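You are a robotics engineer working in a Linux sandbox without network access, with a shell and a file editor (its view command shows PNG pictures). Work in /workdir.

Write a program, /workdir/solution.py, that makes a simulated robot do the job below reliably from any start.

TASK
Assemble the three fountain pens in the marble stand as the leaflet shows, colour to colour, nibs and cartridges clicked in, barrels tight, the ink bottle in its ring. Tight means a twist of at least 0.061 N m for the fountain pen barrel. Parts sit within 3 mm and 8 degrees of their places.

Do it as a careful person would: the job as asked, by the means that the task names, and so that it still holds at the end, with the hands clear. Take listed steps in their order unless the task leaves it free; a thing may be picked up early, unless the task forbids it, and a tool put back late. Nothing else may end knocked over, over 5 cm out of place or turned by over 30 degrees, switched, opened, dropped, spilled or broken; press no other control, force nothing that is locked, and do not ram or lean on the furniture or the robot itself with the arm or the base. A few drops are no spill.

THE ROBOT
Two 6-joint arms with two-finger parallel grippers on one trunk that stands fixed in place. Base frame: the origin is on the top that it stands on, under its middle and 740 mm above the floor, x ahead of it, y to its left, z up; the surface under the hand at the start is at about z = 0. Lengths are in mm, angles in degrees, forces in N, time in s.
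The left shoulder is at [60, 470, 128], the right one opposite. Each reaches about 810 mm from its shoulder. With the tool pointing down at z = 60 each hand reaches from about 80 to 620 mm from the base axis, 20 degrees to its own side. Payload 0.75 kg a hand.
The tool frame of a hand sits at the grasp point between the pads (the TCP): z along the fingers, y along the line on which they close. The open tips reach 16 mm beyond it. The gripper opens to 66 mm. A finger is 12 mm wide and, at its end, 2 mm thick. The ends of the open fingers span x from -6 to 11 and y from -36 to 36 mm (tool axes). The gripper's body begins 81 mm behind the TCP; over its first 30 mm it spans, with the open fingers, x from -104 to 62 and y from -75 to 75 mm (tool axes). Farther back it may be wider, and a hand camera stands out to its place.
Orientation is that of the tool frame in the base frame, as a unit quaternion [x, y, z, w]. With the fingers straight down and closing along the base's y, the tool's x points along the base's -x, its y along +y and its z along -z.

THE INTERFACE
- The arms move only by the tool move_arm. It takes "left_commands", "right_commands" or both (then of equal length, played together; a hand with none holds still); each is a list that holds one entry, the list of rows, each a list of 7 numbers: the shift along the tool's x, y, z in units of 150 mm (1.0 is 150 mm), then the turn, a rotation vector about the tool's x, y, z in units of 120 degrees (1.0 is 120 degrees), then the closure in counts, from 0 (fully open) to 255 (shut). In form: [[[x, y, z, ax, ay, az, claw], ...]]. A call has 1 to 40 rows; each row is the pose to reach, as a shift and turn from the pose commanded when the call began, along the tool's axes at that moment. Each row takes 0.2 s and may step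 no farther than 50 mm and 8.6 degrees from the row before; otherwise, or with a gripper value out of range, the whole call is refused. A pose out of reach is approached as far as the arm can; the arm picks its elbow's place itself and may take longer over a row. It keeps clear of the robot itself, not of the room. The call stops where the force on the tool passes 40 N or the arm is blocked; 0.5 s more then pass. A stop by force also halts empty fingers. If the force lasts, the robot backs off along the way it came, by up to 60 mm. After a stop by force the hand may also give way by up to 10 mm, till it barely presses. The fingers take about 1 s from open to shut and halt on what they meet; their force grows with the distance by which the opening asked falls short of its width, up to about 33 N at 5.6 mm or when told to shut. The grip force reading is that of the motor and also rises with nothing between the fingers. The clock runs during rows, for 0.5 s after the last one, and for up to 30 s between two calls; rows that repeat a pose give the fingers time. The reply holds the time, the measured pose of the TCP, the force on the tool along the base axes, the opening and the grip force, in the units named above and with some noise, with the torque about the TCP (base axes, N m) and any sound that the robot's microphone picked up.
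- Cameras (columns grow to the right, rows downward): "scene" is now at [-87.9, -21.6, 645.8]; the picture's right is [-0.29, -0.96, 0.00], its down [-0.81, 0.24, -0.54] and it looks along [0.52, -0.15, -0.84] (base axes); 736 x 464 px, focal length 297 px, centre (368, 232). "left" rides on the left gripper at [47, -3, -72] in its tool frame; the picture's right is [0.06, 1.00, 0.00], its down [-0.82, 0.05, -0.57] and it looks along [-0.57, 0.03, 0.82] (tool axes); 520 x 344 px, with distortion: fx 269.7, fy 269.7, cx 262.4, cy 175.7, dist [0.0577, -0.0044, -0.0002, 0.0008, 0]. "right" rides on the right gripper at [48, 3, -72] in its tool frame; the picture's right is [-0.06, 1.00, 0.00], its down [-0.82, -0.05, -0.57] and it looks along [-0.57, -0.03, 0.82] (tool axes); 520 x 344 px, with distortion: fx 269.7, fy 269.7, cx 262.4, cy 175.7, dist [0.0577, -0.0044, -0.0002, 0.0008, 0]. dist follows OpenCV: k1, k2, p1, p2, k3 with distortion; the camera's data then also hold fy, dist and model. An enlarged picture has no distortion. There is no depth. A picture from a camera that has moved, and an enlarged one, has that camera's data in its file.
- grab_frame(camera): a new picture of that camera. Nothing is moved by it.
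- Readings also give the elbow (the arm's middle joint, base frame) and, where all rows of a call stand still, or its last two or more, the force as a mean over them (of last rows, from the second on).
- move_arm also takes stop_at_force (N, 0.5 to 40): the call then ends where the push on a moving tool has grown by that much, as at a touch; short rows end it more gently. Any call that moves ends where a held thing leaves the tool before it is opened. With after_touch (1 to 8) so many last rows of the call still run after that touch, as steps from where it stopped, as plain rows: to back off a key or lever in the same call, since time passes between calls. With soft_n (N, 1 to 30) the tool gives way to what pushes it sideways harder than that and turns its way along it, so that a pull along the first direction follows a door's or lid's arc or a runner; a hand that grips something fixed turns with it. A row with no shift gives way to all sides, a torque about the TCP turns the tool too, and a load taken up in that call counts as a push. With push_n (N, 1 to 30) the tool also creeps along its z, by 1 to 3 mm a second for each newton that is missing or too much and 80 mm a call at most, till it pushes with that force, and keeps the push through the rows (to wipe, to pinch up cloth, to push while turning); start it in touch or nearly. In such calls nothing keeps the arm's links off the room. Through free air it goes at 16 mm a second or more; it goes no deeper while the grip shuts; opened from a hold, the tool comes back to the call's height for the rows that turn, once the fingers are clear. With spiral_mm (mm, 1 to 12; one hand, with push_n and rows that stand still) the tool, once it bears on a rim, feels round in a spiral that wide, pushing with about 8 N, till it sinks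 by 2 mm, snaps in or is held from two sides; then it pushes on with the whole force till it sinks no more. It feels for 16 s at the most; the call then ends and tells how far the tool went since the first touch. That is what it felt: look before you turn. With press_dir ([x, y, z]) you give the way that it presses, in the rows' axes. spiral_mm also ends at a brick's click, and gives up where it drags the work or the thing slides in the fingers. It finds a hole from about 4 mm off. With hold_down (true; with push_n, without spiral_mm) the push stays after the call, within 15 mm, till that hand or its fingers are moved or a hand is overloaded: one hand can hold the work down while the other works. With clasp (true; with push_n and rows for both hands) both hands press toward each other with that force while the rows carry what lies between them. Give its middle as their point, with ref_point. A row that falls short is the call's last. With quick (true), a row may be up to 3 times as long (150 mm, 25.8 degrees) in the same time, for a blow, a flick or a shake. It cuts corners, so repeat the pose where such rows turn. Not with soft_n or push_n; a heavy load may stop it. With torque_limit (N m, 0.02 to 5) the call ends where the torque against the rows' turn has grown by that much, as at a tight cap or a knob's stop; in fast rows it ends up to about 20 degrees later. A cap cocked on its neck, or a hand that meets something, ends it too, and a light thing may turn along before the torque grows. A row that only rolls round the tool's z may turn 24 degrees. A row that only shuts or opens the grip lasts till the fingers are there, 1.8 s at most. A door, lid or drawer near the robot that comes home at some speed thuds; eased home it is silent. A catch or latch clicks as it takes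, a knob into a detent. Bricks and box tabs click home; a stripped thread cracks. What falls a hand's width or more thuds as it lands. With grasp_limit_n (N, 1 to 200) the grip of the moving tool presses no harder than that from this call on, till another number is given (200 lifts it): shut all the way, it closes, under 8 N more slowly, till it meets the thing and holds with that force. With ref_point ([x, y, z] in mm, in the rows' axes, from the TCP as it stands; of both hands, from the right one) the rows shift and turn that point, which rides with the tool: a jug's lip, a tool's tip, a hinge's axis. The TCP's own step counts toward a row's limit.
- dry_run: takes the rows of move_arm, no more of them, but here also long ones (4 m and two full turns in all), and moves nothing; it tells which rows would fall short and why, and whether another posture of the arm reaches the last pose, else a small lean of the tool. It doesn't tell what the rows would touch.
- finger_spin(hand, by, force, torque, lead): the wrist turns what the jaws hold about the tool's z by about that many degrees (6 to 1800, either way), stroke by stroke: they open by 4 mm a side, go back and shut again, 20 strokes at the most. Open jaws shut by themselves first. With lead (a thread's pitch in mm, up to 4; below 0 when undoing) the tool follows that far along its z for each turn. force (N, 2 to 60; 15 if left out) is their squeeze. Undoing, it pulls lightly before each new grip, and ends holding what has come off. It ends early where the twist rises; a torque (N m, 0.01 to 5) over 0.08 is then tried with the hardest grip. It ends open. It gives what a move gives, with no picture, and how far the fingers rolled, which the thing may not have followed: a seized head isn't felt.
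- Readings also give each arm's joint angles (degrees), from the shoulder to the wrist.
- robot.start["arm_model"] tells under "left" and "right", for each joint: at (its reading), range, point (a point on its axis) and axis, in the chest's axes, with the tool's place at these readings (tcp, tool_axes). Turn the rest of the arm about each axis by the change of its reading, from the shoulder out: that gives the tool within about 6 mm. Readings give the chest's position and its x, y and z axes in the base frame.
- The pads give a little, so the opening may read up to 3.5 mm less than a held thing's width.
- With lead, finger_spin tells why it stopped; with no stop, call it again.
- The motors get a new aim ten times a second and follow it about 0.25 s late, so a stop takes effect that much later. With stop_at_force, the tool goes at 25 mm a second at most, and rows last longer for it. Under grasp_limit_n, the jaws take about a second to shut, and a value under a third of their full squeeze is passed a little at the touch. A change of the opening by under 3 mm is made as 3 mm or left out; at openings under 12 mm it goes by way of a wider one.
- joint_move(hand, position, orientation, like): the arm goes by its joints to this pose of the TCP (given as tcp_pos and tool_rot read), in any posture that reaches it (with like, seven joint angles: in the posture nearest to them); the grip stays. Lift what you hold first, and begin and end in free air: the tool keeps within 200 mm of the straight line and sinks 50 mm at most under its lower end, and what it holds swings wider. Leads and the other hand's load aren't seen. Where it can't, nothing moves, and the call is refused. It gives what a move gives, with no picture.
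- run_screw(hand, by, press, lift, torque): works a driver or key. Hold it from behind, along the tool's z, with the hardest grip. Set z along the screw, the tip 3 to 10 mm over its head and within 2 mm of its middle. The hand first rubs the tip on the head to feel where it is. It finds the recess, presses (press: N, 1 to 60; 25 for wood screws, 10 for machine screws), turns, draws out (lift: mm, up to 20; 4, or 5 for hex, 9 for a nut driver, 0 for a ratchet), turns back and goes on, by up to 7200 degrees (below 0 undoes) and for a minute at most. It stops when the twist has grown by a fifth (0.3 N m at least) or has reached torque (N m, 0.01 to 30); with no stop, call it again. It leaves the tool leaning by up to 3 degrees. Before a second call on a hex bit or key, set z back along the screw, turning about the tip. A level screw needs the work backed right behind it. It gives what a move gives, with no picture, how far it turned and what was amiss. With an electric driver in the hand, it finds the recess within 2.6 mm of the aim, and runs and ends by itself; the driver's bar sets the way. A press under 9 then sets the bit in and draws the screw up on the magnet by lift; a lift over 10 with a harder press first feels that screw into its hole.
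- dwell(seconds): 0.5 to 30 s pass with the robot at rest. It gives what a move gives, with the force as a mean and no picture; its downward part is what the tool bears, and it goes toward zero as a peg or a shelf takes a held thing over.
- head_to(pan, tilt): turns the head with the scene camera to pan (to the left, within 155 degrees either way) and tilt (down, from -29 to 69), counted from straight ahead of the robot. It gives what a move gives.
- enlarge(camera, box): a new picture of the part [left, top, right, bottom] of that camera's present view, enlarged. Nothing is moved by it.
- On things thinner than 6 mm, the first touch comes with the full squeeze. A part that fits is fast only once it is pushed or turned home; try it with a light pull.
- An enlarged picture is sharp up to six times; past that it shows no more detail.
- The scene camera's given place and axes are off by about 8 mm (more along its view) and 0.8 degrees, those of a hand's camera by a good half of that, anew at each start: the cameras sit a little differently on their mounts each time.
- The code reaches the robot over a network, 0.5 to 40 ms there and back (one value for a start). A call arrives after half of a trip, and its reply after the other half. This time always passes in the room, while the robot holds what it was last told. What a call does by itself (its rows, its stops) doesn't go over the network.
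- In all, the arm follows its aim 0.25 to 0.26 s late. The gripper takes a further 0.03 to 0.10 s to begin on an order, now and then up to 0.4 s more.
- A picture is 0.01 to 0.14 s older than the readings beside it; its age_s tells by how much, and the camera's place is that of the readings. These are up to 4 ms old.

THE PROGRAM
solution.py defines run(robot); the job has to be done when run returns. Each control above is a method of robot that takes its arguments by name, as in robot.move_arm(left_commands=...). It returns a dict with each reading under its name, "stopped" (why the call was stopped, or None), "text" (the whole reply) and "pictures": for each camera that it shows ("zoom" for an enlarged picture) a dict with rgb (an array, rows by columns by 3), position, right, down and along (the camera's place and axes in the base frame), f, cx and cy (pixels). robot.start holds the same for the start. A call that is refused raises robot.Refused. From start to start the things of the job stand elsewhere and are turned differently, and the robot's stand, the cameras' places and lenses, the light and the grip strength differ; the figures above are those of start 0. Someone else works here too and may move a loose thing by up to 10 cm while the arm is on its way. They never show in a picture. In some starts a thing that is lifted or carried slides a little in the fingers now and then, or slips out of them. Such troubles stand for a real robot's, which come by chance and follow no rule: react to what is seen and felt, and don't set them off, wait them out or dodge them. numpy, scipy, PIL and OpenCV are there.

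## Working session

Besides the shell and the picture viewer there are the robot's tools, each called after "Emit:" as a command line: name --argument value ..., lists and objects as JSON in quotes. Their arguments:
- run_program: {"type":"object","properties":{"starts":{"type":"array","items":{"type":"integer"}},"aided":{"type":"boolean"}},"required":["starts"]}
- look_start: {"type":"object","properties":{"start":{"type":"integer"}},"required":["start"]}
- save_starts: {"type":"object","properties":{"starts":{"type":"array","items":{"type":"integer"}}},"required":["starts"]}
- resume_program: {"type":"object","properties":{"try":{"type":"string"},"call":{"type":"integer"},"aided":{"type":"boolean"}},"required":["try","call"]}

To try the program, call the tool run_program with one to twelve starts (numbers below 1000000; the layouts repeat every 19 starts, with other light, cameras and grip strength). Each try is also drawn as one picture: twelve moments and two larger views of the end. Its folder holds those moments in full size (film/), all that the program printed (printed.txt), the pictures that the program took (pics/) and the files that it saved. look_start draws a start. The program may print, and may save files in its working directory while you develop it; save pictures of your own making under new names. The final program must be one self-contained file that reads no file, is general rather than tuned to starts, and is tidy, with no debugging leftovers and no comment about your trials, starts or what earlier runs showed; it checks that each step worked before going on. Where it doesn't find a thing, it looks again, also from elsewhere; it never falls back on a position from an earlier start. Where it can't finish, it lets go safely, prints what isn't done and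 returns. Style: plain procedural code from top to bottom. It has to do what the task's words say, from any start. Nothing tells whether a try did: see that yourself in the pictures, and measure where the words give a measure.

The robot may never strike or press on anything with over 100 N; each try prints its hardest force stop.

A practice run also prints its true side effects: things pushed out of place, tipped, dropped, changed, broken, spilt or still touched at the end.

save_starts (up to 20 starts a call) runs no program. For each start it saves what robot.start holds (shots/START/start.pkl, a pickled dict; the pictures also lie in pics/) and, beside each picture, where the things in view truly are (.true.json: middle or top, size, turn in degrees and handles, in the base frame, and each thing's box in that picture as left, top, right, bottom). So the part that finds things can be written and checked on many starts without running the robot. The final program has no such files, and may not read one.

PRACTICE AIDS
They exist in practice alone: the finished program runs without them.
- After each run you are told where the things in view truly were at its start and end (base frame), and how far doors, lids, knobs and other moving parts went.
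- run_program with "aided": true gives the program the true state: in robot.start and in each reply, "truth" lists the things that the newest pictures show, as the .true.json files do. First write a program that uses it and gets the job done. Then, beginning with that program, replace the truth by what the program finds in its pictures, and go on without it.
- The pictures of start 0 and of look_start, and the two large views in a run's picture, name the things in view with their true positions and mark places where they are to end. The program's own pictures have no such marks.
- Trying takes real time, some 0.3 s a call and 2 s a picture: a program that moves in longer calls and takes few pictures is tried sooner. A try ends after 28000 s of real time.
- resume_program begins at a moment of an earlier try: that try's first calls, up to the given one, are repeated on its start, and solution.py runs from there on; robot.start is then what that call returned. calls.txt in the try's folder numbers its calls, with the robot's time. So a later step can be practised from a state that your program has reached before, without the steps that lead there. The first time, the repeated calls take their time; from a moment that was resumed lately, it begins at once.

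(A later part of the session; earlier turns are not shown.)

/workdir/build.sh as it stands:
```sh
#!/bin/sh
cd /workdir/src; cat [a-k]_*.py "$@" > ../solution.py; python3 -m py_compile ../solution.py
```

```bash
cd /workdir && cat src/d_arm.py src/e_look.py
```

```text
# ---------------------------------------------------------------- the arms
# The readings come from the motors. An arm's 'error' holds what truly has to be added
# to its six joints and to its shoulder's place.

UPPER_ARM, UPPER_ARM_BEND, FOREARM, HAND = 305.85, 11.227, 300.0, 199.7
JOINT_RANGE = np.array([[-165, -95, 12, -160, 14, -168], [165, 66, 170, 160, 121, 168]])
STIFFNESS = np.array([43, 265, 227, 10, 37, 10.4])  # N m per radian


def new_arm(name, start):
    side = 1 if name == 'left' else -1
    arm = {'name': name, 'side': side, 'shoulder': np.array([60.0, 470.0 * side, 128.0]), 'claw': 0, 'load': None,
           'error': np.zeros(9), 'ready': False, 'tried': []}
    arm['aim'] = read_pose(start, arm)
    arm['mount'] = arm['stated_mount'] = inv(arm['aim']) @ camera_of(start['pictures'][name])
    return arm


def links(arm, q):
    """Elbow, wrist and tool pose at these joint angles."""
    base = shift(*arm['shoulder']) @ turn(z=q[0])
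    elbow = base @ turn(y=q[1] + UPPER_ARM_BEND) @ shift(z=UPPER_ARM)
    wrist = elbow @ turn(y=q[2] - UPPER_ARM_BEND) @ shift(z=FOREARM)
    return elbow[:3, 3], wrist[:3, 3], wrist @ turn(z=q[3]) @ turn(y=q[4]) @ turn(z=q[5]) @ shift(z=HAND)


def joints(arm, pose):
    """Joint angles for a tool pose; beyond reach, those of the stretched arm."""
    x, y, z = pose[:3, 3] - HAND * pose[:3, 2] - arm['shoulder']
    span = np.sqrt(x * x + y * y + z * z)
    heading, slope = np.degrees(np.arctan2([y, np.hypot(x, y)], [x, z]))
    excess = UPPER_ARM ** 2 - FOREARM ** 2
    raised, lowered = np.degrees(np.arccos(np.clip([(span ** 2 + excess) / (2 * UPPER_ARM * span), (span ** 2 - excess) / (2 * FOREARM * span)], -1, 1)))
    m = (turn(z=heading) @ turn(y=slope + lowered))[:3, :3].T @ pose[:3, :3]
    wrist = np.degrees([np.arctan2(m[1, 2], m[0, 2]), np.arccos(np.clip(m[2, 2], -1, 1)), np.arctan2(m[2, 1], -m[2, 0])])
    return np.r_[heading, slope - raised - UPPER_ARM_BEND, raised + lowered + UPPER_ARM_BEND, wrist]


def true_pose(arm, q, error):
    return shift(*error[6:]) @ links(arm, q + error[:6])[2]


def joints_for(arm, pose):
    """The joint readings at which the tool truly has a pose."""
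    return joints(arm, shift(*-arm['error'][6:]) @ pose) - arm['error'][:6]


def reserve(arm, pose):
    """How many degrees a pose leaves to the nearest joint limit; below zero it is out of reach."""
    q = joints_for(arm, pose)
    return min((q - JOINT_RANGE[0]).min(), (JOINT_RANGE[1] - q).min(), q[2] - UPPER_ARM_BEND - 14)


def read_pose(readings, arm):
    pose = shift(*readings[arm['name'] + '_tcp_pos'])
    pose[:3, :3] = Rotation.from_quat(readings[arm['name'] + '_tool_rot']).as_matrix()
    return pose


def present_joints(cell, arm):
    return joints(arm, read_pose(cell['now'], arm))


def tool_pose(cell, arm):
    return true_pose(arm, present_joints(cell, arm), arm['error'])


def opening(cell, arm):
    return cell['now'][arm['name'] + '_width']


def holds(cell, arm):
    return opening(cell, arm) > 0.45 * arm['load']['width']


def command(cell, control, **arguments):
    """Works a control and keeps its readings. A snap means that the part in the hand has clicked in."""
    cell['now'] = getattr(cell['robot'], control)(**arguments)
    if any(line.startswith('heard') and 'snap' in line for line in cell['now']['text'].splitlines()):
        for arm in cell['arms']:
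            if arm['load'] and arm['load']['kind'] in CLICKING:
                arm['load']['fast'] = True
    return cell['now']


def play(cell, arm, aims, **options):
    """Sends the tool through these commanded poses."""
    while aims:
        rows = [to_twist(inv(arm['aim']) @ aim) / [150, 150, 150, 120, 120, 120] for aim in aims[:40]]
        count = next((k for k, row in enumerate(rows) if norm(row[3:]) > 1.4), len(rows))
        reply = command(cell, 'move_arm', **{arm['name'] + '_commands': [[[*map(float, row), arm['claw']] for row in rows[:count]]]}, **options)
        if reply['stopped'] or 'out of reach' in reply['text']:
            arm['aim'] = resting_aim(cell, arm)
            raise Setback(f"the {arm['name']} arm stopped: {reply['stopped'] or 'out of reach'}")
        arm['aim'], aims = aims[count - 1], aims[count:]
        if arm['load'] and not holds(cell, arm):
            raise Setback('it left the fingers')


def straight(start, end, stride):
    way = to_twist(inv(start) @ end)
    count = int(max(norm(way[:3]) / stride, norm(way[3:]) / 6)) + 1
    return [start @ from_twist(way * k / count) for k in range(1, count + 1)]


def friction_band(arm, q):
    """The least and the greatest lead of the command over each joint that leave it at rest."""
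    _, wrist, tool = links(arm, q)
    reach = norm(((wrist + tool[:3, 3]) / 2 - arm['shoulder'])[:2])
    return np.array([[-0.08, 0.35 - 0.0045 * reach, -0.75, -0.1, -0.15, -0.1], [0.08, 0.38 - 0.0016 * reach, -0.2, 0.1, 0.1, 0.15]])


def follow(cell, arm, path, settle=0):
    """Takes the tool through true poses, leading each joint by what its friction and load hold back, and waits so many rows."""
    q = present_joints(cell, arm)
    lead, aims = joints(arm, arm['aim']) - q, [arm['aim']]
    for k, pose in enumerate(path):
        goal = joints_for(arm, pose)
        low, high = friction_band(arm, goal)
        edge = np.where(goal > q, high, low)
        short = (edge - lead) * (goal - q) > 0
        lead = lead + (edge - lead) * np.where(short, ramp(np.abs(goal - q), 0.02, 0.12), 0.4)
        for aim in [q + lead] * (k == 0 and len(path) > 1) + [goal + lead]:
            aims += straight(aims[-1], links(arm, aim)[2], 45)
        q = goal
    play(cell, arm, aims[1:] + aims[-1:] * settle)


def move(cell, arm, pose, stride=10):
    follow(cell, arm, straight(tool_pose(cell, arm), pose, stride))


def resting_aim(cell, arm):
    """The commanded pose that leaves the arm where it is."""
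    q = present_joints(cell, arm)
    return links(arm, q + friction_band(arm, q).mean(0))[2]


def relax(cell, arm):
    """Takes off whatever the arm presses or pulls with."""
    play(cell, arm, straight(arm['aim'], resting_aim(cell, arm), 10))


def press(cell, arm, pose, point, force):
    """Holds the tool at a true pose while one of its points pushes with a force, given in N along the base axes."""
    q = joints_for(arm, pose)
    levers = np.array([apply(links(arm, q + e)[2], point) - apply(links(arm, q - e)[2], point) for e in np.eye(6)]) / np.radians(2000)
    give = np.degrees(levers @ force / STIFFNESS)
    low, high = friction_band(arm, q)
    lead = give + low + (high - low) * ramp(give, -0.1, 0.1)
    play(cell, arm, straight(arm['aim'], links(arm, q + lead)[2], 3))


def lack(cell, arm, pose, point=(0, 0, 0)):
    """How far a point of the tool still is from where a tool pose would have it, along the base axes."""
    return apply(pose, point) - apply(tool_pose(cell, arm), point)


def creep(cell, arm, end, way, point=(0, 0, 0)):
    """Goes straight to a pose in small steps, from a way (a vector) short of it, and aims off by what a point of the tool
    has missed so far. Ends early where the tool is held up. Gives the distance that is left."""
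    trim, along = np.zeros(3), unit(way)
    for share in np.linspace(1, 0, int(norm(way) / 3.2) + 2)[1:]:
        pose = shift(*-share * way) @ end
        move(cell, arm, shift(*trim) @ pose, 2)
        miss = lack(cell, arm, pose, point)
        trim = np.clip(trim + 0.5 * miss, -3, 3)
        if miss @ along > 5.5:
            break
    return lack(cell, arm, end, point) @ along


def set_jaws(cell, arm, width, **options):
    arm['claw'] = int(np.clip(255 * (1 - width / 66), 0, 255))
    play(cell, arm, [arm['aim']], **options)
    return opening(cell, arm)


def jump(cell, arm, aim):
    """Goes to a commanded pose by the joints, which also makes the commanded pose known again."""
    like = np.insert(joints(arm, aim) * [-arm['side'], 1, 1, -arm['side'], 1, -arm['side']], 2, 0)
    with suppress(cell['robot'].Refused):
        command(cell, 'joint_move', hand=arm['name'], position=aim[:3, 3].tolist(),
                orientation=Rotation.from_matrix(aim[:3, :3]).as_quat().tolist(), like=like.tolist())
        arm['aim'] = aim


# ---------------------------------------------------------------- looking with the hands

HAND_F, HAND_CENTRE, HAND_SIZE = 272.0, np.array([262.4, 175.7]), np.array([520.0, 344.0])


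def zoom_on(cell, camera, low, high, size):
    """An enlarged picture that holds the box from low to high, at most six times enlarged."""
    part = size * np.clip(((high - low) / size).max(), 1 / 6, 1)
    corner = np.clip((low + high - part) / 2, 0, size - part)
    return prepare(cell['robot'].enlarge(camera=camera, box=[*map(float, corner), *map(float, corner + part)])['pictures']['zoom'], cell['cast'][camera])


def hand_picture(cell, arm, points, margin):
    """A picture of these points in the camera's frame, with a margin in mm around them."""
    depth = np.maximum(points[:, 2:], 30)
    where, margin = points[:, :2] / depth * HAND_F + HAND_CENTRE, margin / depth * HAND_F
    low, high = np.clip((where - margin).min(0), 0, HAND_SIZE), np.clip((where + margin).max(0), 0, HAND_SIZE)
    return zoom_on(cell, arm['name'], low, high, HAND_SIZE)


def find_mount(cell, arm):
    """Finds where the camera sits on the hand from how the fingers look at several openings. Tells whether that worked."""
    views = []
    for width in (66, 40, 18):
        shape = finger_shape(set_jaws(cell, arm, width))
        for points in (shape['edges'][:, :3], shape['edges'][shape['edges'][:, 2] > 0, :3]):
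            views.append((hand_picture(cell, arm, apply(inv(arm['mount']), points), 8), shape, NOTHING))
    expected = inv(arm['stated_mount'])
    lever = twist_map(arm['stated_mount'])
    spread = lever @ np.diag(np.array([4, 4, 10, 0.5, 0.5, 0.5]) ** 2) @ lever.T
    for down, along in product((0, -6, 6), (0, 12, -12)):
        result = fit(views, expected, spread, shift(0, down, along) @ expected, ((8, False), (6, False), (4, False)) + STAGES)
        if result['match'] > 0.8:
            arm['mount'] = inv(result['pose'])
            return True
    return False


def twist_map(pose):
    """Takes a small twist in a pose's own frame to the frame that the pose is given in."""
    rotation = pose[:3, :3]
    return np.block([[rotation, np.radians(np.cross(pose[:3, 3], rotation.T).T)], [np.zeros((3, 3)), rotation]])


def in_the_way(cell, arm, tool, but):
    """Triangles, in the camera's frame, of the fingers and of the things near its view."""
    found = [apply(inv(arm['mount']), finger_shape(opening(cell, arm) - 1.5)['triangles'])]
    for thing in cell['things']:
        if thing is not but and thing['shape'] and thing['pose'] is not None:
            pose = inv(arm['mount']) @ (thing['grip'] if thing is arm['load'] else inv(tool) @ thing['pose'])
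            if pose[2, 3] > 20 and norm(pose[:3, 3]) < 400:
                found.append(apply(pose, thing['shape']['triangles']))
    return np.vstack(found)


def best_fit(picture, shape, expected, spread, blockers, reach, size):
    """The best of the fits from several starts, and from further ones while none fits well."""
    by_colour = tuple((mm, False) for mm in (8, 5) if mm < size / 20) + STAGES
    turns = [turn(z=yaw) for yaw in ((-22, -7, 8, 23) if spread[5, 5] > 15 ** 2 else (0,))]
    further = [from_twist(sign * column) for column in np.linalg.cholesky(spread).T[2:] for sign in (-1.3, 1.3)] * int(size < 150)
    best = {'match': -1}
    for k, (offset, by_edges) in enumerate(list(product(turns, (False, True))) + list(product(further, [True]))):
        if k < 2 * len(turns) or best['match'] < 0.72:
            start = slide_onto(picture, shape, expected @ offset, blockers, reach, by_edges)[0]
            result = fit([(picture, shape, blockers)], expected, spread, start, SHARP_STAGES if by_edges else by_colour)
            best = max(best, result, key=lambda entry: entry['match'])
    return best


def measure(cell, arm, shape, expected, spread, blockers):
    """Fits a shape in the hand camera's frame, enlarging further while that helps."""
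    points = outline(shape, expected, NOTHING)['point']
    if len(points) < 10:
        return {'match': 0}
    lever = twist_map(inv(shift(*points.mean(0))))[:3]
    doubt = 2.5 * np.sqrt(np.linalg.eigvalsh(lever @ spread @ lever.T)[-1]) + 1
    picture = hand_picture(cell, arm, apply(expected, points), doubt)
    size, depth = np.ptp(points, axis=0).max(), max(apply(expected, points.mean(0))[2], 30)
    result = best_fit(picture, shape, expected, spread, blockers, doubt * picture['f'] / depth, size)
    if doubt > 0.3 * size and picture['f'] < 4 * HAND_F:
        closer = hand_picture(cell, arm, apply(result['pose'], points), 4)
        starts = result['pose'], slide_onto(closer, shape, result['pose'], blockers, 3 * closer['f'] / depth, True)[0]
        sharper = max((fit([(closer, shape, blockers)], expected, spread, start, SHARP_STAGES) for start in starts), key=lambda entry: entry['match'])
        if sharper['match'] > result['match'] - 0.2:
            picture, result = closer, sharper
    if not colours_agree(picture, shape, result['pose'], blockers):
        return {'match': 0}
    return {**result, 'joints': joints(arm, picture['pose'] @ inv(arm['stated_mount']))}


def support(result):
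    """The length of outline that speaks for a fit, less the length that speaks against it."""
    return (2 * result['match'] - 1) * result['length']


def look(cell, arm, thing, doubt, guesses=()):
    """Measures a thing that is not in the hand. doubt is how far it may be off, along and about its own axes."""
    tool = tool_pose(cell, arm)
    shape, spread, blockers = above(thing['shape'], thing['sunk']), np.diag(np.square(doubt)), in_the_way(cell, arm, tool, thing)
    results = [measure(cell, arm, shape, inv(tool @ arm['mount']) @ pose, spread, blockers) for pose in (thing['pose'], *guesses)]
    result = max((result for result in results if result['match'] >= 0.45), key=support, default=None)
    if result is None:
        cell['missing'] = thing
        thing['sought'].append(thing['pose'])
        raise Setback(f'the {name_of(thing)} is not where it was')
    seen_at(cell, thing, true_pose(arm, result['joints'], arm['error']) @ arm['mount'] @ result['pose'])
    return result


def look_at_load(cell, arm):
    """Measures how the held part sits in the fingers, and searches farther where it has slid or swung."""
    part, best = arm['load'], {'match': 0}
    blockers = apply(inv(arm['mount']), finger_shape(opening(cell, arm) - 1.5)['triangles'])
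    lever, before = twist_map(inv(shift(z=-10) @ part['grip'])), part['grip']
    near, far = (2, 0.5, 2, 1.5, 4, 2), (5, 0.5, 7, 1.5, 10, 3)
    for good, doubt, swing in [(1, near, 0), (0.78, far, 0)] + [(0.6, far, swing) for swing in (20, -20, 40, -40, 60, -60)]:
        if best['match'] < good:
            expected = inv(arm['mount']) @ shift(z=10) @ turn(y=swing) @ shift(z=-10) @ before
            result = measure(cell, arm, part['shape'], expected, lever @ np.diag(np.square(doubt)) @ lever.T, blockers)
            best = max(best, result, key=lambda entry: entry['match'])
    if best['match'] < 0.45:
        raise Setback('it does not sit in the fingers as it did')
    part['grip'] = arm['mount'] @ best['pose']
    if lean_of(inv(before) @ part['grip']) > 10:
        raise Setback('it has swung in the fingers')
```

```bash
cd /workdir && cat src/f_plan.py src/g_find.py
```

```text
# ---------------------------------------------------------------- room to move
# A solid is a box or a rod: the inverse of its middle's pose, its half sizes, and whether it is round.

def box(pose, low, high):
    low, high = np.array(low, float), np.array(high, float)
    return inv(pose @ shift(*(low + high) / 2)), (high - low) / 2, False


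def rod(pose, radius, low, high):
    return inv(pose @ shift(z=(low + high) / 2)), np.array([radius, (high - low) / 2]), True


# The table, the wall at its right end, the head's mast and the arms' bases.
FURNITURE = [box(np.eye(4), (-900, -1500, -100), (1500, 1500, 0)), box(np.eye(4), (-900, -1500, 0), (1500, -605, 1000)),
             rod(np.eye(4), 50, 0, 30), rod(turn(y=-19), 52, 0, 650),
             rod(shift(60, 470), 120, 0, 25), rod(shift(60, -470), 120, 0, 25), rod(shift(60, 470), 85, 0, 150), rod(shift(60, -470), 85, 0, 150)]


def solids_of(thing):
    pose, kind = thing['pose'], thing['kind']
    if kind == 'stand':
        sockets = [rod(pose @ shift(*place), 13.5, 0, 48) for place in SOCKETS.values()]
        return [box(pose, (-118, -42, 0), (118, 42, SLAB_TOP)), rod(pose @ shift(*RING), 26, 0, 32), *sockets]
    if kind == 'leaflet':
        return [box(pose @ turn(y=24), (-12, -218, 0), (120, 218, 302))]
    if kind == 'holder':
        return [box(pose, (-50, -72, 0), (51, 72, 32)), box(pose, (-50, -72, 0), (-8, 72, thing['length']))]
    return [rod(pose, thing['radius'], 0, thing['length'])]


def obstacles(cell, *but):
    things = [thing for thing in cell['things'] if thing['pose'] is not None and thing['grip'] is None and not any(thing is other for other in but)]
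    unseen = [box(np.eye(4), (430, -900, 0), (900, 900, 270)), box(np.eye(4), (0, -900, 0), (900, 900, 100))]
    return FURNITURE + unseen * (not things) + [solid for thing in things for solid in solids_of(thing)]


def gaps(points, solids):
    """Each point's distance from the nearest solid."""
    least = np.full(points.shape[:-1], np.inf)
    for to_local, half, is_round in solids:
        local = np.abs(apply(to_local, points))
        beyond = (np.stack([np.hypot(local[..., 0], local[..., 1]), local[..., 2]], -1) if is_round else local) - half
        least = np.minimum(least, norm(np.maximum(beyond, 0), axis=-1) + np.minimum(beyond.max(-1), 0))
    return least


def hand_balls(width, load=None):
    """Balls (x, y, z, radius) that cover the hand and its load."""
    balls = [(x, y, z, 6) for x in np.linspace(-104, 62, 13) for y in np.linspace(-75, 75, 12) for z in (-81, -111)
             if z == -81 or x in (-104, 62) or abs(y) == 75]
    balls += [(47, 0, -76, 22), (0, 0, -140, 60), (0, 0, -200, 50)]
    for z in (16, 10, 3, -5, -14, -24, -36, -50, -65):
        a, b, c, d = finger_section(z)
        balls += [(x, side * (width / 2 + y), z, 0) for x in (a, (a + b) / 2, b) for y in (c, d) for side in (-1, 1)]
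    if load:
        radius = load['radius']
        balls += [(*apply(load['grip'], (0, 0, z)), radius) for z in np.linspace(radius, load['length'] - radius, 6)]
    return np.array(balls)


def clearance(arm, poses, balls, solids):
    """The gap that each ball, the forearm and the back of the upper arm leave at each pose."""
    points = []
    for pose in poses:
        q = joints_for(arm, pose)
        elbow, wrist, _ = links(arm, q)
        back = apply(shift(*arm['shoulder']) @ turn(z=q[0]) @ turn(y=q[1]), [(-22, -52, 315), (-22, 52, 315)])
        points.append(np.vstack([apply(pose, balls[:, :3]), np.linspace(wrist, elbow, 7)[1:5], back]))
    return gaps(np.array(points), solids) - np.r_[balls[:, 3], [45] * 4, 0, 0]


def burden(arm, poses, balls, solids):
    """How awkward poses are, by how near they come to the joints' limits, to things, and to poses that were tried in vain.
    The fingertips need the least room."""
    room = min(reserve(arm, pose) for pose in poses)
    if room < 2:
        return np.inf
    gap = (clearance(arm, poses, balls, solids) * np.r_[1 + 5 * ramp(balls[:, 2], -40, 16), [1] * 6]).min()
    again = sum(np.exp(-norm(to_twist(inv(tried) @ poses[0]) / [150, 150, 150, 40, 40, 40]) ** 2) for tried in arm['tried'])
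    return 3 * ramp(room, 22, 2) ** 2 + 6 * ramp(gap, 25, 2) ** 2 + 2 * again if gap > 2 else np.inf


def is_hidden(points, eye, solids):
    """Whether most of the points lie in or behind solids, seen from an eye."""
    return (gaps(points[:, None] + unit(eye - points)[:, None] * np.arange(0, 400, 4)[:, None], solids).min(1) < 0).mean() > 0.5


def joint_path(arm, corners):
    path = []
    for a, b in zip(corners, corners[1:]):
        count = int((np.abs(b - a) / [3.5, 3, 3.5, 5, 5, 5.5]).max()) + 1
        path += [true_pose(arm, a + (b - a) * k / count, arm['error']) for k in range(1, count + 1)]
    return path


def routes(arm, start, goal):
    """Paths from one pose to another: raised more and more at either end, and at last with the hand carried high between them,
    the upper arm leaning back or forward."""
    for lean, (up, down) in product((None, -25, -5, 20), sorted(product((0, 35, 70, 140, 210), repeat=2), key=sum)):
        out = [joints_for(arm, shift(z=z) @ start) for z in range(0, up + 1, 35)]
        back = [joints_for(arm, shift(z=z) @ goal) for z in range(down, -1, -35)]
        between = [] if lean is None else [np.array([q[0], lean, 70 - lean, 0, 100, q[5]]) for q in (out[-1], back[0])]
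        yield joint_path(arm, [out[0], *np.clip(out[1:] + between + back, JOINT_RANGE[0] + [0, 0, 12, 0, 0, 0], JOINT_RANGE[1])])


def travel(cell, arm, goal):
    """Takes the tool to a pose by the first route that keeps well clear of everything, or else by the clearest."""
    start = tool_pose(cell, arm)
    balls, solids = hand_balls(opening(cell, arm), arm['load']), obstacles(cell)
    ends = clearance(arm, [start, goal], balls, solids).min(1)
    best = -np.inf, None
    for path in routes(arm, start, goal):
        gap, places = clearance(arm, path, balls, solids).min(1), np.array(path)[:, :3, 3]
        ways = [places - pose[:3, 3] for pose in (start, goal)]
        wanted_gap = np.min([end + 0.25 * norm(way, axis=1) for end, way in zip(ends, ways)], axis=0).clip(max=35)
        wanted_height = np.min([pose[2, 3] + 0.3 * norm(way[:, :2], axis=1) for pose, way in zip((start, goal), ways)], axis=0).clip(max=170)
        spare = min((gap - wanted_gap).min() + 4, 0.2 * (places[:, 2] - wanted_height).min() + 3)
        if gap.min() > min(*ends, 4) - 2 and spare > best[0] + 1:
            best = spare, path
        if best[0] > 0:
            break
    if best[1] is None:
        raise Setback(f"the {arm['name']} arm has no clear way")
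    follow(cell, arm, best[1], settle=2)


def pointing_down(place, yaw, tilt=0):
    return shift(*place) @ turn(z=yaw) @ turn(y=180 + tilt)


def park(cell, arm):
    """Takes the hand up and back to beside its own base."""
    home = pointing_down((230, 470 * arm['side'], 330), 0)
    if norm(tool_pose(cell, arm)[:3, 3] - home[:3, 3]) > 50:
        travel(cell, arm, home)
        jump(cell, arm, links(arm, joints_for(arm, home))[2])


# ---------------------------------------------------------------- finding things from afar

def wide_picture(cell, camera, focal_length):
    """One sharp picture of the middle of a camera's view, put together from four enlarged ones."""
    whole = cell['first_pictures'][camera]
    x, y = whole['cx'], whole['cy']
    height, width = np.array(whole['rgb'].shape[:2]) * min(whole['f'] / focal_length, 0.46)
    rows = [[cell['robot'].enlarge(camera=camera, box=[float(v) for v in (left, top, left + width, top + height)])['pictures']['zoom']
             for left in (x - width, x)] for top in (y - height, y)]
    return prepare({**rows[0][0], 'rgb': np.vstack([np.hstack([shot['rgb'] for shot in row]) for row in rows])}, cell['cast'][camera])


def on_plane(picture, where, height):
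    """The point at a height that a pixel shows."""
    ray = picture['pose'][:3, :3] @ np.r_[(where - picture['centre']) / picture['f'], 1]
    return picture['pose'][:3, 3] + ray * (height - picture['pose'][2, 3]) / ray[2]


def distinct(found, apart):
    """Sorts (score, pose, ...) with the best first, and leaves out what lies near a better one."""
    found = sorted(found, key=lambda entry: -entry[0])
    return [a for k, a in enumerate(found) if all(norm(a[1][:3, 3] - b[1][:3, 3]) > apart for b in found[:k])]


def flat_places(picture, height, inside, outside, yaws):
    """Where a flat pattern with bare table around it lies at a height, as (score, pose), the best first."""
    grid = np.moveaxis(np.mgrid[-100:660:4, -540:540:4, height:height + 1], 0, -1)[:, :, 0]
    covered = sample(picture['maps'][[RED, BLUE, YELLOW, MARBLE]].max(0), pixels(picture, apply(inv(picture['pose']), grid)))
    covered[gaps(grid * [1, 1, 0] + [0, 0, 20], FURNITURE[1:]) < 25] = 0
    around = np.moveaxis(np.mgrid[-260:261:4, -260:261:4, 0:1], 0, -1)[:, :, 0]
    found = []
    for yaw in yaws:
        x, y, _ = np.moveaxis(apply(turn(z=-yaw), around), -1, 0)
        plus, minus = inside(x, y), outside(x, y)
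        score = cv2.filter2D(covered, -1, (plus / plus.sum() - 1.5 * minus / minus.sum()).astype(np.float32), borderType=cv2.BORDER_REPLICATE)
        place = grid[np.unravel_index(score.argmax(), score.shape)]
        found.append((score.max(), shift(*place[:2]) @ turn(z=yaw)))
    return distinct(found, 60)


def find_leaflet(picture):
    """The leaflet leans back from a straight lower edge; the hands have to keep off it."""
    def sheet(x, y):
        return (x > 0) & (x < 24) & (np.abs(y) < 210)

    def beside(x, y):
        return (x > -24) & (x < np.where(np.abs(y) > 214, 24, 0)) & (np.abs(y) < 255)

    score, pose = flat_places(picture, 0, sheet, beside, range(-45, 46, 2))[0]
    return pose if score > 0.4 else None


def find_stand(cell, picture):
    """Finds the stand, and takes out of the picture as much of the camera's error as the stand tells."""
    stand = cell['stand']

    def slab(x, y):
        return (np.abs(x) < 114) & (np.abs(y) < 38)

    def beside(x, y):
        return (np.abs(x) < 140) & (np.abs(y) < 64) & ((np.abs(x) > 126) | (np.abs(y) > 50))

    results = []
    for (_, pose), flip in product(flat_places(picture, 14, slab, beside, range(0, 180, 4))[:3], (0, 180)):
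        expected = inv(picture['pose']) @ pose @ turn(z=flip)
        start = slide_onto(picture, stand['shape'], expected, NOTHING, 20)[0]
        spread = np.diag(np.square([15, 15, 15, 1, 1, 4.0]))
        results.append(fit([(picture, stand['shape'], NOTHING)], expected, spread, start, ((8, False), (5, False), (3, False), (2, False), (1, True))))
    best = max(results, key=lambda result: result['match'])
    if best['match'] < 0.5:
        return False
    pose = picture['pose'] @ best['pose']
    ray = pose[:3, 3] - picture['pose'][:3, 3]
    correction = -ray * pose[2, 3] / ray[2]
    place = pose[:3, 3] + correction
    if stand['pose'] is not None and norm(place - stand['pose'][:3, 3]) < 8:
        correction += stand['pose'][:3, 3] - place
    picture['pose'] = shift(*correction) @ picture['pose']
    put_thing(cell, stand, upright(shift(*correction) @ pose, 0))
    return True


def sightings(picture, part, postures, solids):
    """Where a part may be in one of these postures, as (score, pose, posture), the best first. A posture holds the part's
    pose over the origin, how deep it is sunk, and whether something known has to bear it."""
    likeness = cv2.blur(picture['maps'][part['colour']], (4, 4))
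    tiles = cv2.dilate(likeness, np.ones((20, 20), np.uint8))[10::20, 10::20] > 0.6
    eye, to_camera, found = picture['pose'][:3, 3], inv(picture['pose']), []

    def under(pixel, pose, height):
        point = apply(pose, (0, 0, height))
        return shift(*on_plane(picture, pixel, point[2]) - point) @ pose

    for seed in np.argwhere(tiles)[:, ::-1] * 20 + 10:
        places = np.array([on_plane(picture, seed, height) for height in (1, 60)])
        if norm(places[1, :2] - (250, 0)) > 560 or all(is_hidden(place[None], eye, solids) for place in places):
            continue
        for posture in postures:
            pose, sunk, borne = posture
            axis = np.array([(0, 0, z) for z in np.linspace(sunk + 2, part['length'] - 2, 3)])
            pose = under(seed, pose, max(axis[1, 2], part['middle']))
            if borne and gaps(apply(pose, axis[1:] if pose[2, 2] > 0 else axis[:2]), solids).min() > part['radius'] + 8:
                continue
            seen, score = slide_onto(picture, above(part['shape'], sunk), to_camera @ pose, NOTHING, 18)
            pose = under(pixels(picture, apply(seen, axis[1])), pose, axis[1, 2])
            if score > 0.2 and not is_hidden(apply(pose, axis), eye, solids):
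                found.append((score, pose, posture))
    checked = []
    for score, pose, posture in distinct(found, 10)[:5 if len(postures) < 3 else 16]:
        tipping = 2 + lean_of(pose) / 15
        view, spread = (picture, above(part['shape'], posture[1]), NOTHING), np.diag(np.square([3, 3, 3, tipping, tipping, 20]))
        result = fit([view], to_camera @ pose, spread, to_camera @ pose, ((2, False), (1, False), (1, True)))
        checked.append((score + result['match'], pose, posture))
    return distinct(checked, 10)


def at_home(part):
    return shift(z=part['home'][0]), part['home'][1], False


def find_together(cell, picture, parts, spans):
    """The poses of upright parts that stand these distances apart, as they do in a holder."""
    best, solids = (0, None), obstacles(cell)
    for choice in product(*[sightings(picture, part, [at_home(part)], solids) for part in parts]):
        poses = [entry[1] for entry in choice]
        misfits = np.abs(np.subtract(spans_of(poses), spans))
        best = max(best, (sum(entry[0] - 0.7 for entry in choice) - misfits.sum() / 20, poses), key=lambda entry: entry[0])
    return best[1]


def spans_of(poses):
    return sorted(norm(a[:2, 3] - b[:2, 3]) for a, b in combinations(poses, 2))


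def add_holder(cell, picture, row, height):
    """A holder has two rows of three holes; its parts stand in one, and the other is darker than the table."""
    places = np.array([part['pose'][:3, 3] for part in row]) * [1, 1, 0]
    along = np.linalg.svd(places - places.mean(0))[2][0]
    poses = [shift(*places.mean(0)) @ turn(z=heading_of(along) + side) @ shift(x=29) for side in (-90, 90)]
    holes = [pixels(picture, apply(inv(picture['pose']) @ pose, [(30, y, 32) for y in (-45, 0, 45)])) for pose in poses]
    darkest = cv2.erode(picture['rgb'].min(2), np.ones((9, 9), np.uint8))
    holder = new_thing('holder', length=height, pose=poses[sample(darkest, np.array(holes)).max(1).argmin()])
    cell['things'].append(holder)
    return holder


def survey(cell, picture):
    """Looks in a picture for the parts whose places are not known yet."""
    for kind, height in (('barrel', 32), ('cartridge', 32), ('nib', 54)):
        row = [part for part in cell['parts'] if part['kind'] == kind and part['pose'] is None]
        poses = len(row) == 3 and find_together(cell, picture, row, (45, 45, 90))
        if poses:
            for part, pose in zip(row, poses):
                part['pose'] = pose
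            holders = [thing for thing in cell['things'] if thing['kind'] == 'holder' and thing['length'] == height]
            holder = holders[0] if holders else add_holder(cell, picture, row, height)
            for part in row:
                part['on'] = holder
    for part in cell['parts']:
        if part['kind'] in ('cap', 'bottle') and part['pose'] is None:
            part['pose'] = (find_together(cell, picture, [part], ()) or [None])[0]
```

```bash
cd /workdir && cat src/h_hands.py src/i_ready.py
```

```text
# ---------------------------------------------------------------- choosing a hand and a grasp

TILTS = (0, -15, -30, -42, 15, 30, -54, 54, -66, 66, -78, -90, 90, -110, 110, -130, 130)
OUT_OF_REACH, CRAMPED = 30, 45


def grasp_pose(part, around, tilt):
    """Where the tool takes a part: turned around its axis and tilted from it, the fingertips no lower than what it lies on."""
    held = part['pose'] @ turn(z=around) @ shift(z=part['hold'])
    pose = held @ turn(y=180 + tilt) @ shift(-3, 0, -10)
    tips = apply(pose, [(x, side * (gape_for(part) / 2 + 2), 16) for x in (-1.2, 8.7) for side in (-1, 1)])
    return shift(z=max(0, held[2, 3] - part['width'] / 2 - tips[:, 2].min()) * lies(part)) @ pose


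def ways_around(part, tilt):
    """The sides from which the fingers can take a part: any or a cap's flats if it stands, about from above if it lies."""
    if lies(part):
        return heading_of(part['pose'][2, :2]) + (180 if tilt < 0 else 0) + np.array([0, -20, 20])
    return range(30, 360, 60) if part['kind'] == 'cap' else range(0, 360, 15)


def lift_of(part):
    """How far a part has to be lifted to come clear of what it stands in or on."""
    return 12 + max(part['sunk'], part['on']['pose'][2, 3] + part['on']['length'] - part['pose'][2, 3] if part['on'] else 0)


def gape_for(part):
    """How wide the fingers are opened to go around a part."""
    return part['width'] + (10 if lies(part) else 18)


def pick_burden(arm, part, grasp, solids):
    """How awkward a grasp is. In the last resort the fingertips have to find their way in beside a loose part."""
    if reserve(arm, shift(z=lift_of(part)) @ grasp) < 2:
        return np.inf
    balls = hand_balls(gape_for(part))
    cost = burden(arm, [shift(z=4 * lies(part)) @ grasp, grasp @ shift(z=-50)], balls, solids)
    if cost == np.inf and part['on'] is None:
        cost = CRAMPED + burden(arm, [grasp @ shift(z=-13), grasp @ shift(z=-50)], balls, solids)
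    return cost + 25 * abs(grasp[2, 1]) * lies(part) + 6 * sum(abs(line @ grasp[:3, 1]) > 0.9 for line in part['blocked'])


def best_turn(arm, part, grip, seat, solids):
    """How awkward it is to put a part in at the best turn about the seat's axis, and that turn. The camera has to see the seat."""
    if (seat @ inv(grip) @ arm['mount'])[2, 2] > (0.25 if part['kind'] in ('cap', 'bottle') else 0.05):
        return np.inf, 0
    balls, options = hand_balls(part['width'] + 12), []
    for yaw in range(0, 360, 60 if part['kind'] == 'cap' else 15):
        tool = seat @ turn(z=yaw) @ inv(grip)
        options.append((burden(arm, [tool, shift(z=part['entry'] + 15) @ tool, tool @ shift(z=-30)], balls, solids), yaw))
    return min(options)


def choose_grasp(cell, part, arms, solids):
    """How awkward the easiest way to take a part and put it in is, and the hand, side and tilt for it.
    Where no grasp serves for both, it is the easiest way to take the part at all."""
    best = np.inf, None
    for tilt, arm in product(TILTS, arms):
        cost = abs(tilt) / 15 + (tilt > 0) + 0.5 * (arm is not cell['arm']) + 0.5 * min(len(arm['tried']), 6)
        if cost < best[0]:
            picking, around = min((pick_burden(arm, part, grasp_pose(part, around, tilt), solids), around) for around in ways_around(part, tilt))
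            if cost + picking < best[0]:
                grip = inv(grasp_pose(part, around, tilt)) @ part['pose']
                total = cost + picking + min(best_turn(arm, part, grip, seat_of(cell, part), solids)[0], OUT_OF_REACH)
                best = min(best, (total, (arm, around, tilt)), key=lambda entry: entry[0])
    return best


# ---------------------------------------------------------------- getting a hand ready

def stand_views(cell, arm):
    """Four poses, as unlike each other as the arm allows, from which its camera sees the stand."""
    stand, balls, solids = cell['stand']['pose'], hand_balls(66), obstacles(cell)
    heading, views = heading_of(stand[:3, 3] - arm['shoulder']), []
    for distance, tilts in ((125, (5, -20)), (125, (-35,)), (190, (-20, -35)), (260, (-35, -45))):
        if len(views) < 10:
            poses = [pointing_down(apply(stand, (x, 0, SLAB_TOP)), heading + yaw, tilt) @ shift(30, 0, -distance)
                     for x, yaw, tilt in product((-45, 0, 45), (-70, -35, 0, 35, 70), tilts)]
            views += [pose for pose in poses if reserve(arm, pose) > 6 and clearance(arm, [pose], balls, solids).min() > 35]
    if len(views) < 4:
        raise Setback(f"the {arm['name']} hand cannot get a view of the stand")
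    best = [min(views, key=lambda pose: np.abs(joints(arm, pose)[3::2]).sum())]
    while len(best) < 4:
        best.append(max(views, key=lambda pose: min(norm(to_twist(inv(other) @ pose)) for other in best)))
    return best


def calibrate(cell, arm):
    """Finds the arm's error: with it, all views show the stand flat on the table and where it was seen before."""
    stand, sights = cell['stand'], []
    first = upright(stand['pose'], 0)
    doubt, guesses = (14, 14, 9, 3, 3, 4), [first @ shift(x=-30), first @ shift(x=30)]
    scatter = np.diag(np.square([0.4, 0.4, 0.5, 0.25, 0.2, 0.2]))

    def misses(unknown):
        found = [unknown / [1, 1, 1, 2.5, 2.5, 2.5, 14, 10, 3, 2]]
        for sight in sights:
            seen = true_pose(arm, sight['joints'], unknown[:9]) @ arm['mount'] @ sight['pose']
            found.append(np.linalg.solve(np.linalg.cholesky(sight['spread'] + scatter), to_twist(inv(first @ turn(z=unknown[9])) @ seen)))
        return np.concatenate(found)

    set_jaws(cell, arm, 66)
    for view in stand_views(cell, arm):
        travel(cell, arm, view)
        sights.append(look(cell, arm, stand, doubt, guesses))
        solution = least_squares(misses, np.zeros(10))
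        arm['error'], doubt, guesses = solution.x[:9], (6, 6, 4, 2, 2, 2), ()
        put_thing(cell, stand, first @ turn(z=solution.x[9]))
    if np.abs(solution.fun[10:]).max() > 6:
        raise Setback('the views of the stand disagree')


def make_ready(cell, arm):
    """Clears the other arm away. Before an arm's first work, measures its camera and its joints."""
    for other in cell['arms']:
        if other is not arm or not arm['ready']:
            park(cell, other)
    cell['arm'] = arm
    if not arm['ready']:
        if not find_mount(cell, arm):
            travel(cell, arm, shift(y=-70 * arm['side']) @ tool_pose(cell, arm))
            if not find_mount(cell, arm):
                raise Setback(f"the {arm['name']} camera does not show the fingers clearly")
        calibrate(cell, arm)
        arm['ready'] = True


# ---------------------------------------------------------------- searching

def head_picture(cell, pan, tilt):
    """A picture of the table with the arms out of the way, or None if it does not show the stand."""
    for arm in cell['arms']:
        park(cell, arm)
    command(cell, 'head_to', pan=pan, tilt=tilt)
    picture = wide_picture(cell, 'scene', 1000)
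    if not find_stand(cell, picture):
        return None
    if cell['leaflet']['pose'] is None:
        cell['leaflet']['pose'] = find_leaflet(picture)
    return picture


def go_and_watch(cell, spot, distances, *but):
    """Takes a hand to where its camera has a free view of a spot, along the spot's z if that is level. Gives that hand, or None."""
    balls, solids, best = hand_balls(66), obstacles(cell, *but), (np.inf, None, None)
    for distance, arm, yaw, tilt in product(distances, cell['arms'], range(0, 360, 30), (15, 0, -15, -30)):
        pose = pointing_down(spot[:3, 3], yaw, tilt) @ shift(*-apply(arm['mount'], (0, 0, distance)))
        cost = distance / 50 + abs(tilt) / 30 + 2 * abs(turn(z=yaw)[:3, 1] @ spot[:3, 2]) + (arm is not cell['arm']) + 2 * (not arm['ready'])
        if cost < best[0]:
            cost += burden(arm, [pose], balls, solids)
            cost += 10 * (cost < best[0] and is_hidden(spot[None, :3, 3], apply(pose, arm['mount'][:3, 3]), solids))
            best = min(best, (cost, arm, pose), key=lambda entry: entry[0])
    _, arm, pose = best
    if arm:
        make_ready(cell, arm)
        set_jaws(cell, arm, 66)
        travel(cell, arm, pose)
    return arm


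def lookouts(cell, near=None):
    """Pictures of the table: from the head, then from the hands, beginning near a place, and from the head turned aside."""
    yield head_picture(cell, 0, 66)
    places = [np.array(place) for place in product((150, 370), (-300, -100, 100, 300))]
    if near is not None:
        places = [near] * 3 + sorted(places, key=lambda place: norm(place - near))
    for place in places if cell['stand']['pose'] is not None else []:
        arm = go_and_watch(cell, shift(*place, 60), (280,))
        if arm:
            arm['tried'].append(tool_pose(cell, arm))
            yield {**wide_picture(cell, arm['name'], 620), 'pose': tool_pose(cell, arm) @ arm['mount']}
    for pan in (-40, 40):
        yield head_picture(cell, pan, 56)


def find_everything(cell):
    for picture in filter(None, lookouts(cell)):
        survey(cell, picture)
        if all(part['pose'] is not None for part in cell['parts']):
            break
    if cell['stand']['pose'] is None:
        raise Setback('the stand is nowhere to be seen')


def examine(cell, part):
    """Measures from close by a part that was seen from afar, also which way round it lies. Tells whether it is there."""
    middle = shift(z=part['middle'])
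    arm = go_and_watch(cell, part['pose'] @ middle, (150, 210), part)
    if arm:
        doubt = (8, 7, 7, 10, 14, 5) if lies(part) else (8, 8, 6, 6, 6, 30 if part['kind'] == 'cap' else 1)
        with suppress(Setback):
            if look(cell, arm, part, doubt, [part['pose'] @ middle @ turn(y=180) @ inv(middle)] * int(lies(part)))['match'] > 0.6:
                return True
        arm['tried'].append(tool_pose(cell, arm))
    return False


def fallen_postures(part):
    """A part may lie on the table, the stand or a holder, or lean against one with either end up."""
    def posture(height, lean, yaw):
        rise = part['radius'] * np.sin(np.radians(lean)) - part['length'] * min(np.cos(np.radians(lean)), 0)
        return shift(z=height + rise) @ turn(z=yaw) @ turn(y=lean), 0, True

    return [posture(height, lean, yaw) for height, lean in ((0, 90), (SLAB_TOP, 90), (32, 90), (0, 52), (0, 128)) for yaw in range(0, 360, 15)]


def find_part(cell, part):
    """Searches for a part that has been moved or has fallen: it may stand as it did, stand in its seat, or lie somewhere."""
    before, holder = part['pose'], part['on'] if part['on'] and part['on']['kind'] == 'holder' else None
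    near = None if before is None else apply(before, (0, 0, part['middle']))[:2]
    home, in_seat = at_home(part), (shift(z=part['seat'][0]), part['seat'][1], True)

    def promise(sighting):
        score, pose, _ = sighting
        failures = sum(norm(to_twist(inv(sought) @ pose)[:3]) < 12 for sought in part['sought'])
        return score - 0.3 * failures - (0 if near is None else 0.3 * ramp(norm(pose[:2, 3] - near), 150, 500))

    for picture in filter(None, lookouts(cell, near)):
        for postures, least in (([home, in_seat], 1.0), (fallen_postures(part), 0.85)):
            best = max(sightings(picture, part, postures, obstacles(cell, part)), key=promise, default=None)
            if best and promise(best) > least:
                _, pose, posture = best
                part.update(pose=pose, sunk=posture[1], on=target_of(cell, part) if posture is in_seat else None)
                if examine(cell, part):
                    if holder and posture is home:
                        put_thing(cell, holder, shift(*(part['pose'] - before)[:3, 3]) @ holder['pose'])
                        part['on'] = holder
                    return
    raise Setback(f'the {name_of(part)} is nowhere to be seen')


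def find_again(cell, thing):
    """What is fast in the stand is found along with the stand."""
    if not thing['fast']:
        find_part(cell, thing)
    elif not any(head_picture(cell, pan, tilt) for pan, tilt in ((0, 66), (-30, 56), (30, 56))):
        raise Setback('the stand is nowhere to be seen')
    cell['missing'] = None
```

```bash
cd /workdir && ./build.sh && wc -l solution.py && grep -n -E "open\(|pickle|imwrite|truth|conf\.txt|resume" solution.py; python3 -m pyflakes solution.py 2>&1 | head; md5sum solution.py; cp solution.py tmp/final_candidate.py
```

```text
1665 solution.py
python3.13: No module named pyflakes
a81974e5d5ae6f7d047a4b323ad49c68  solution.py
```

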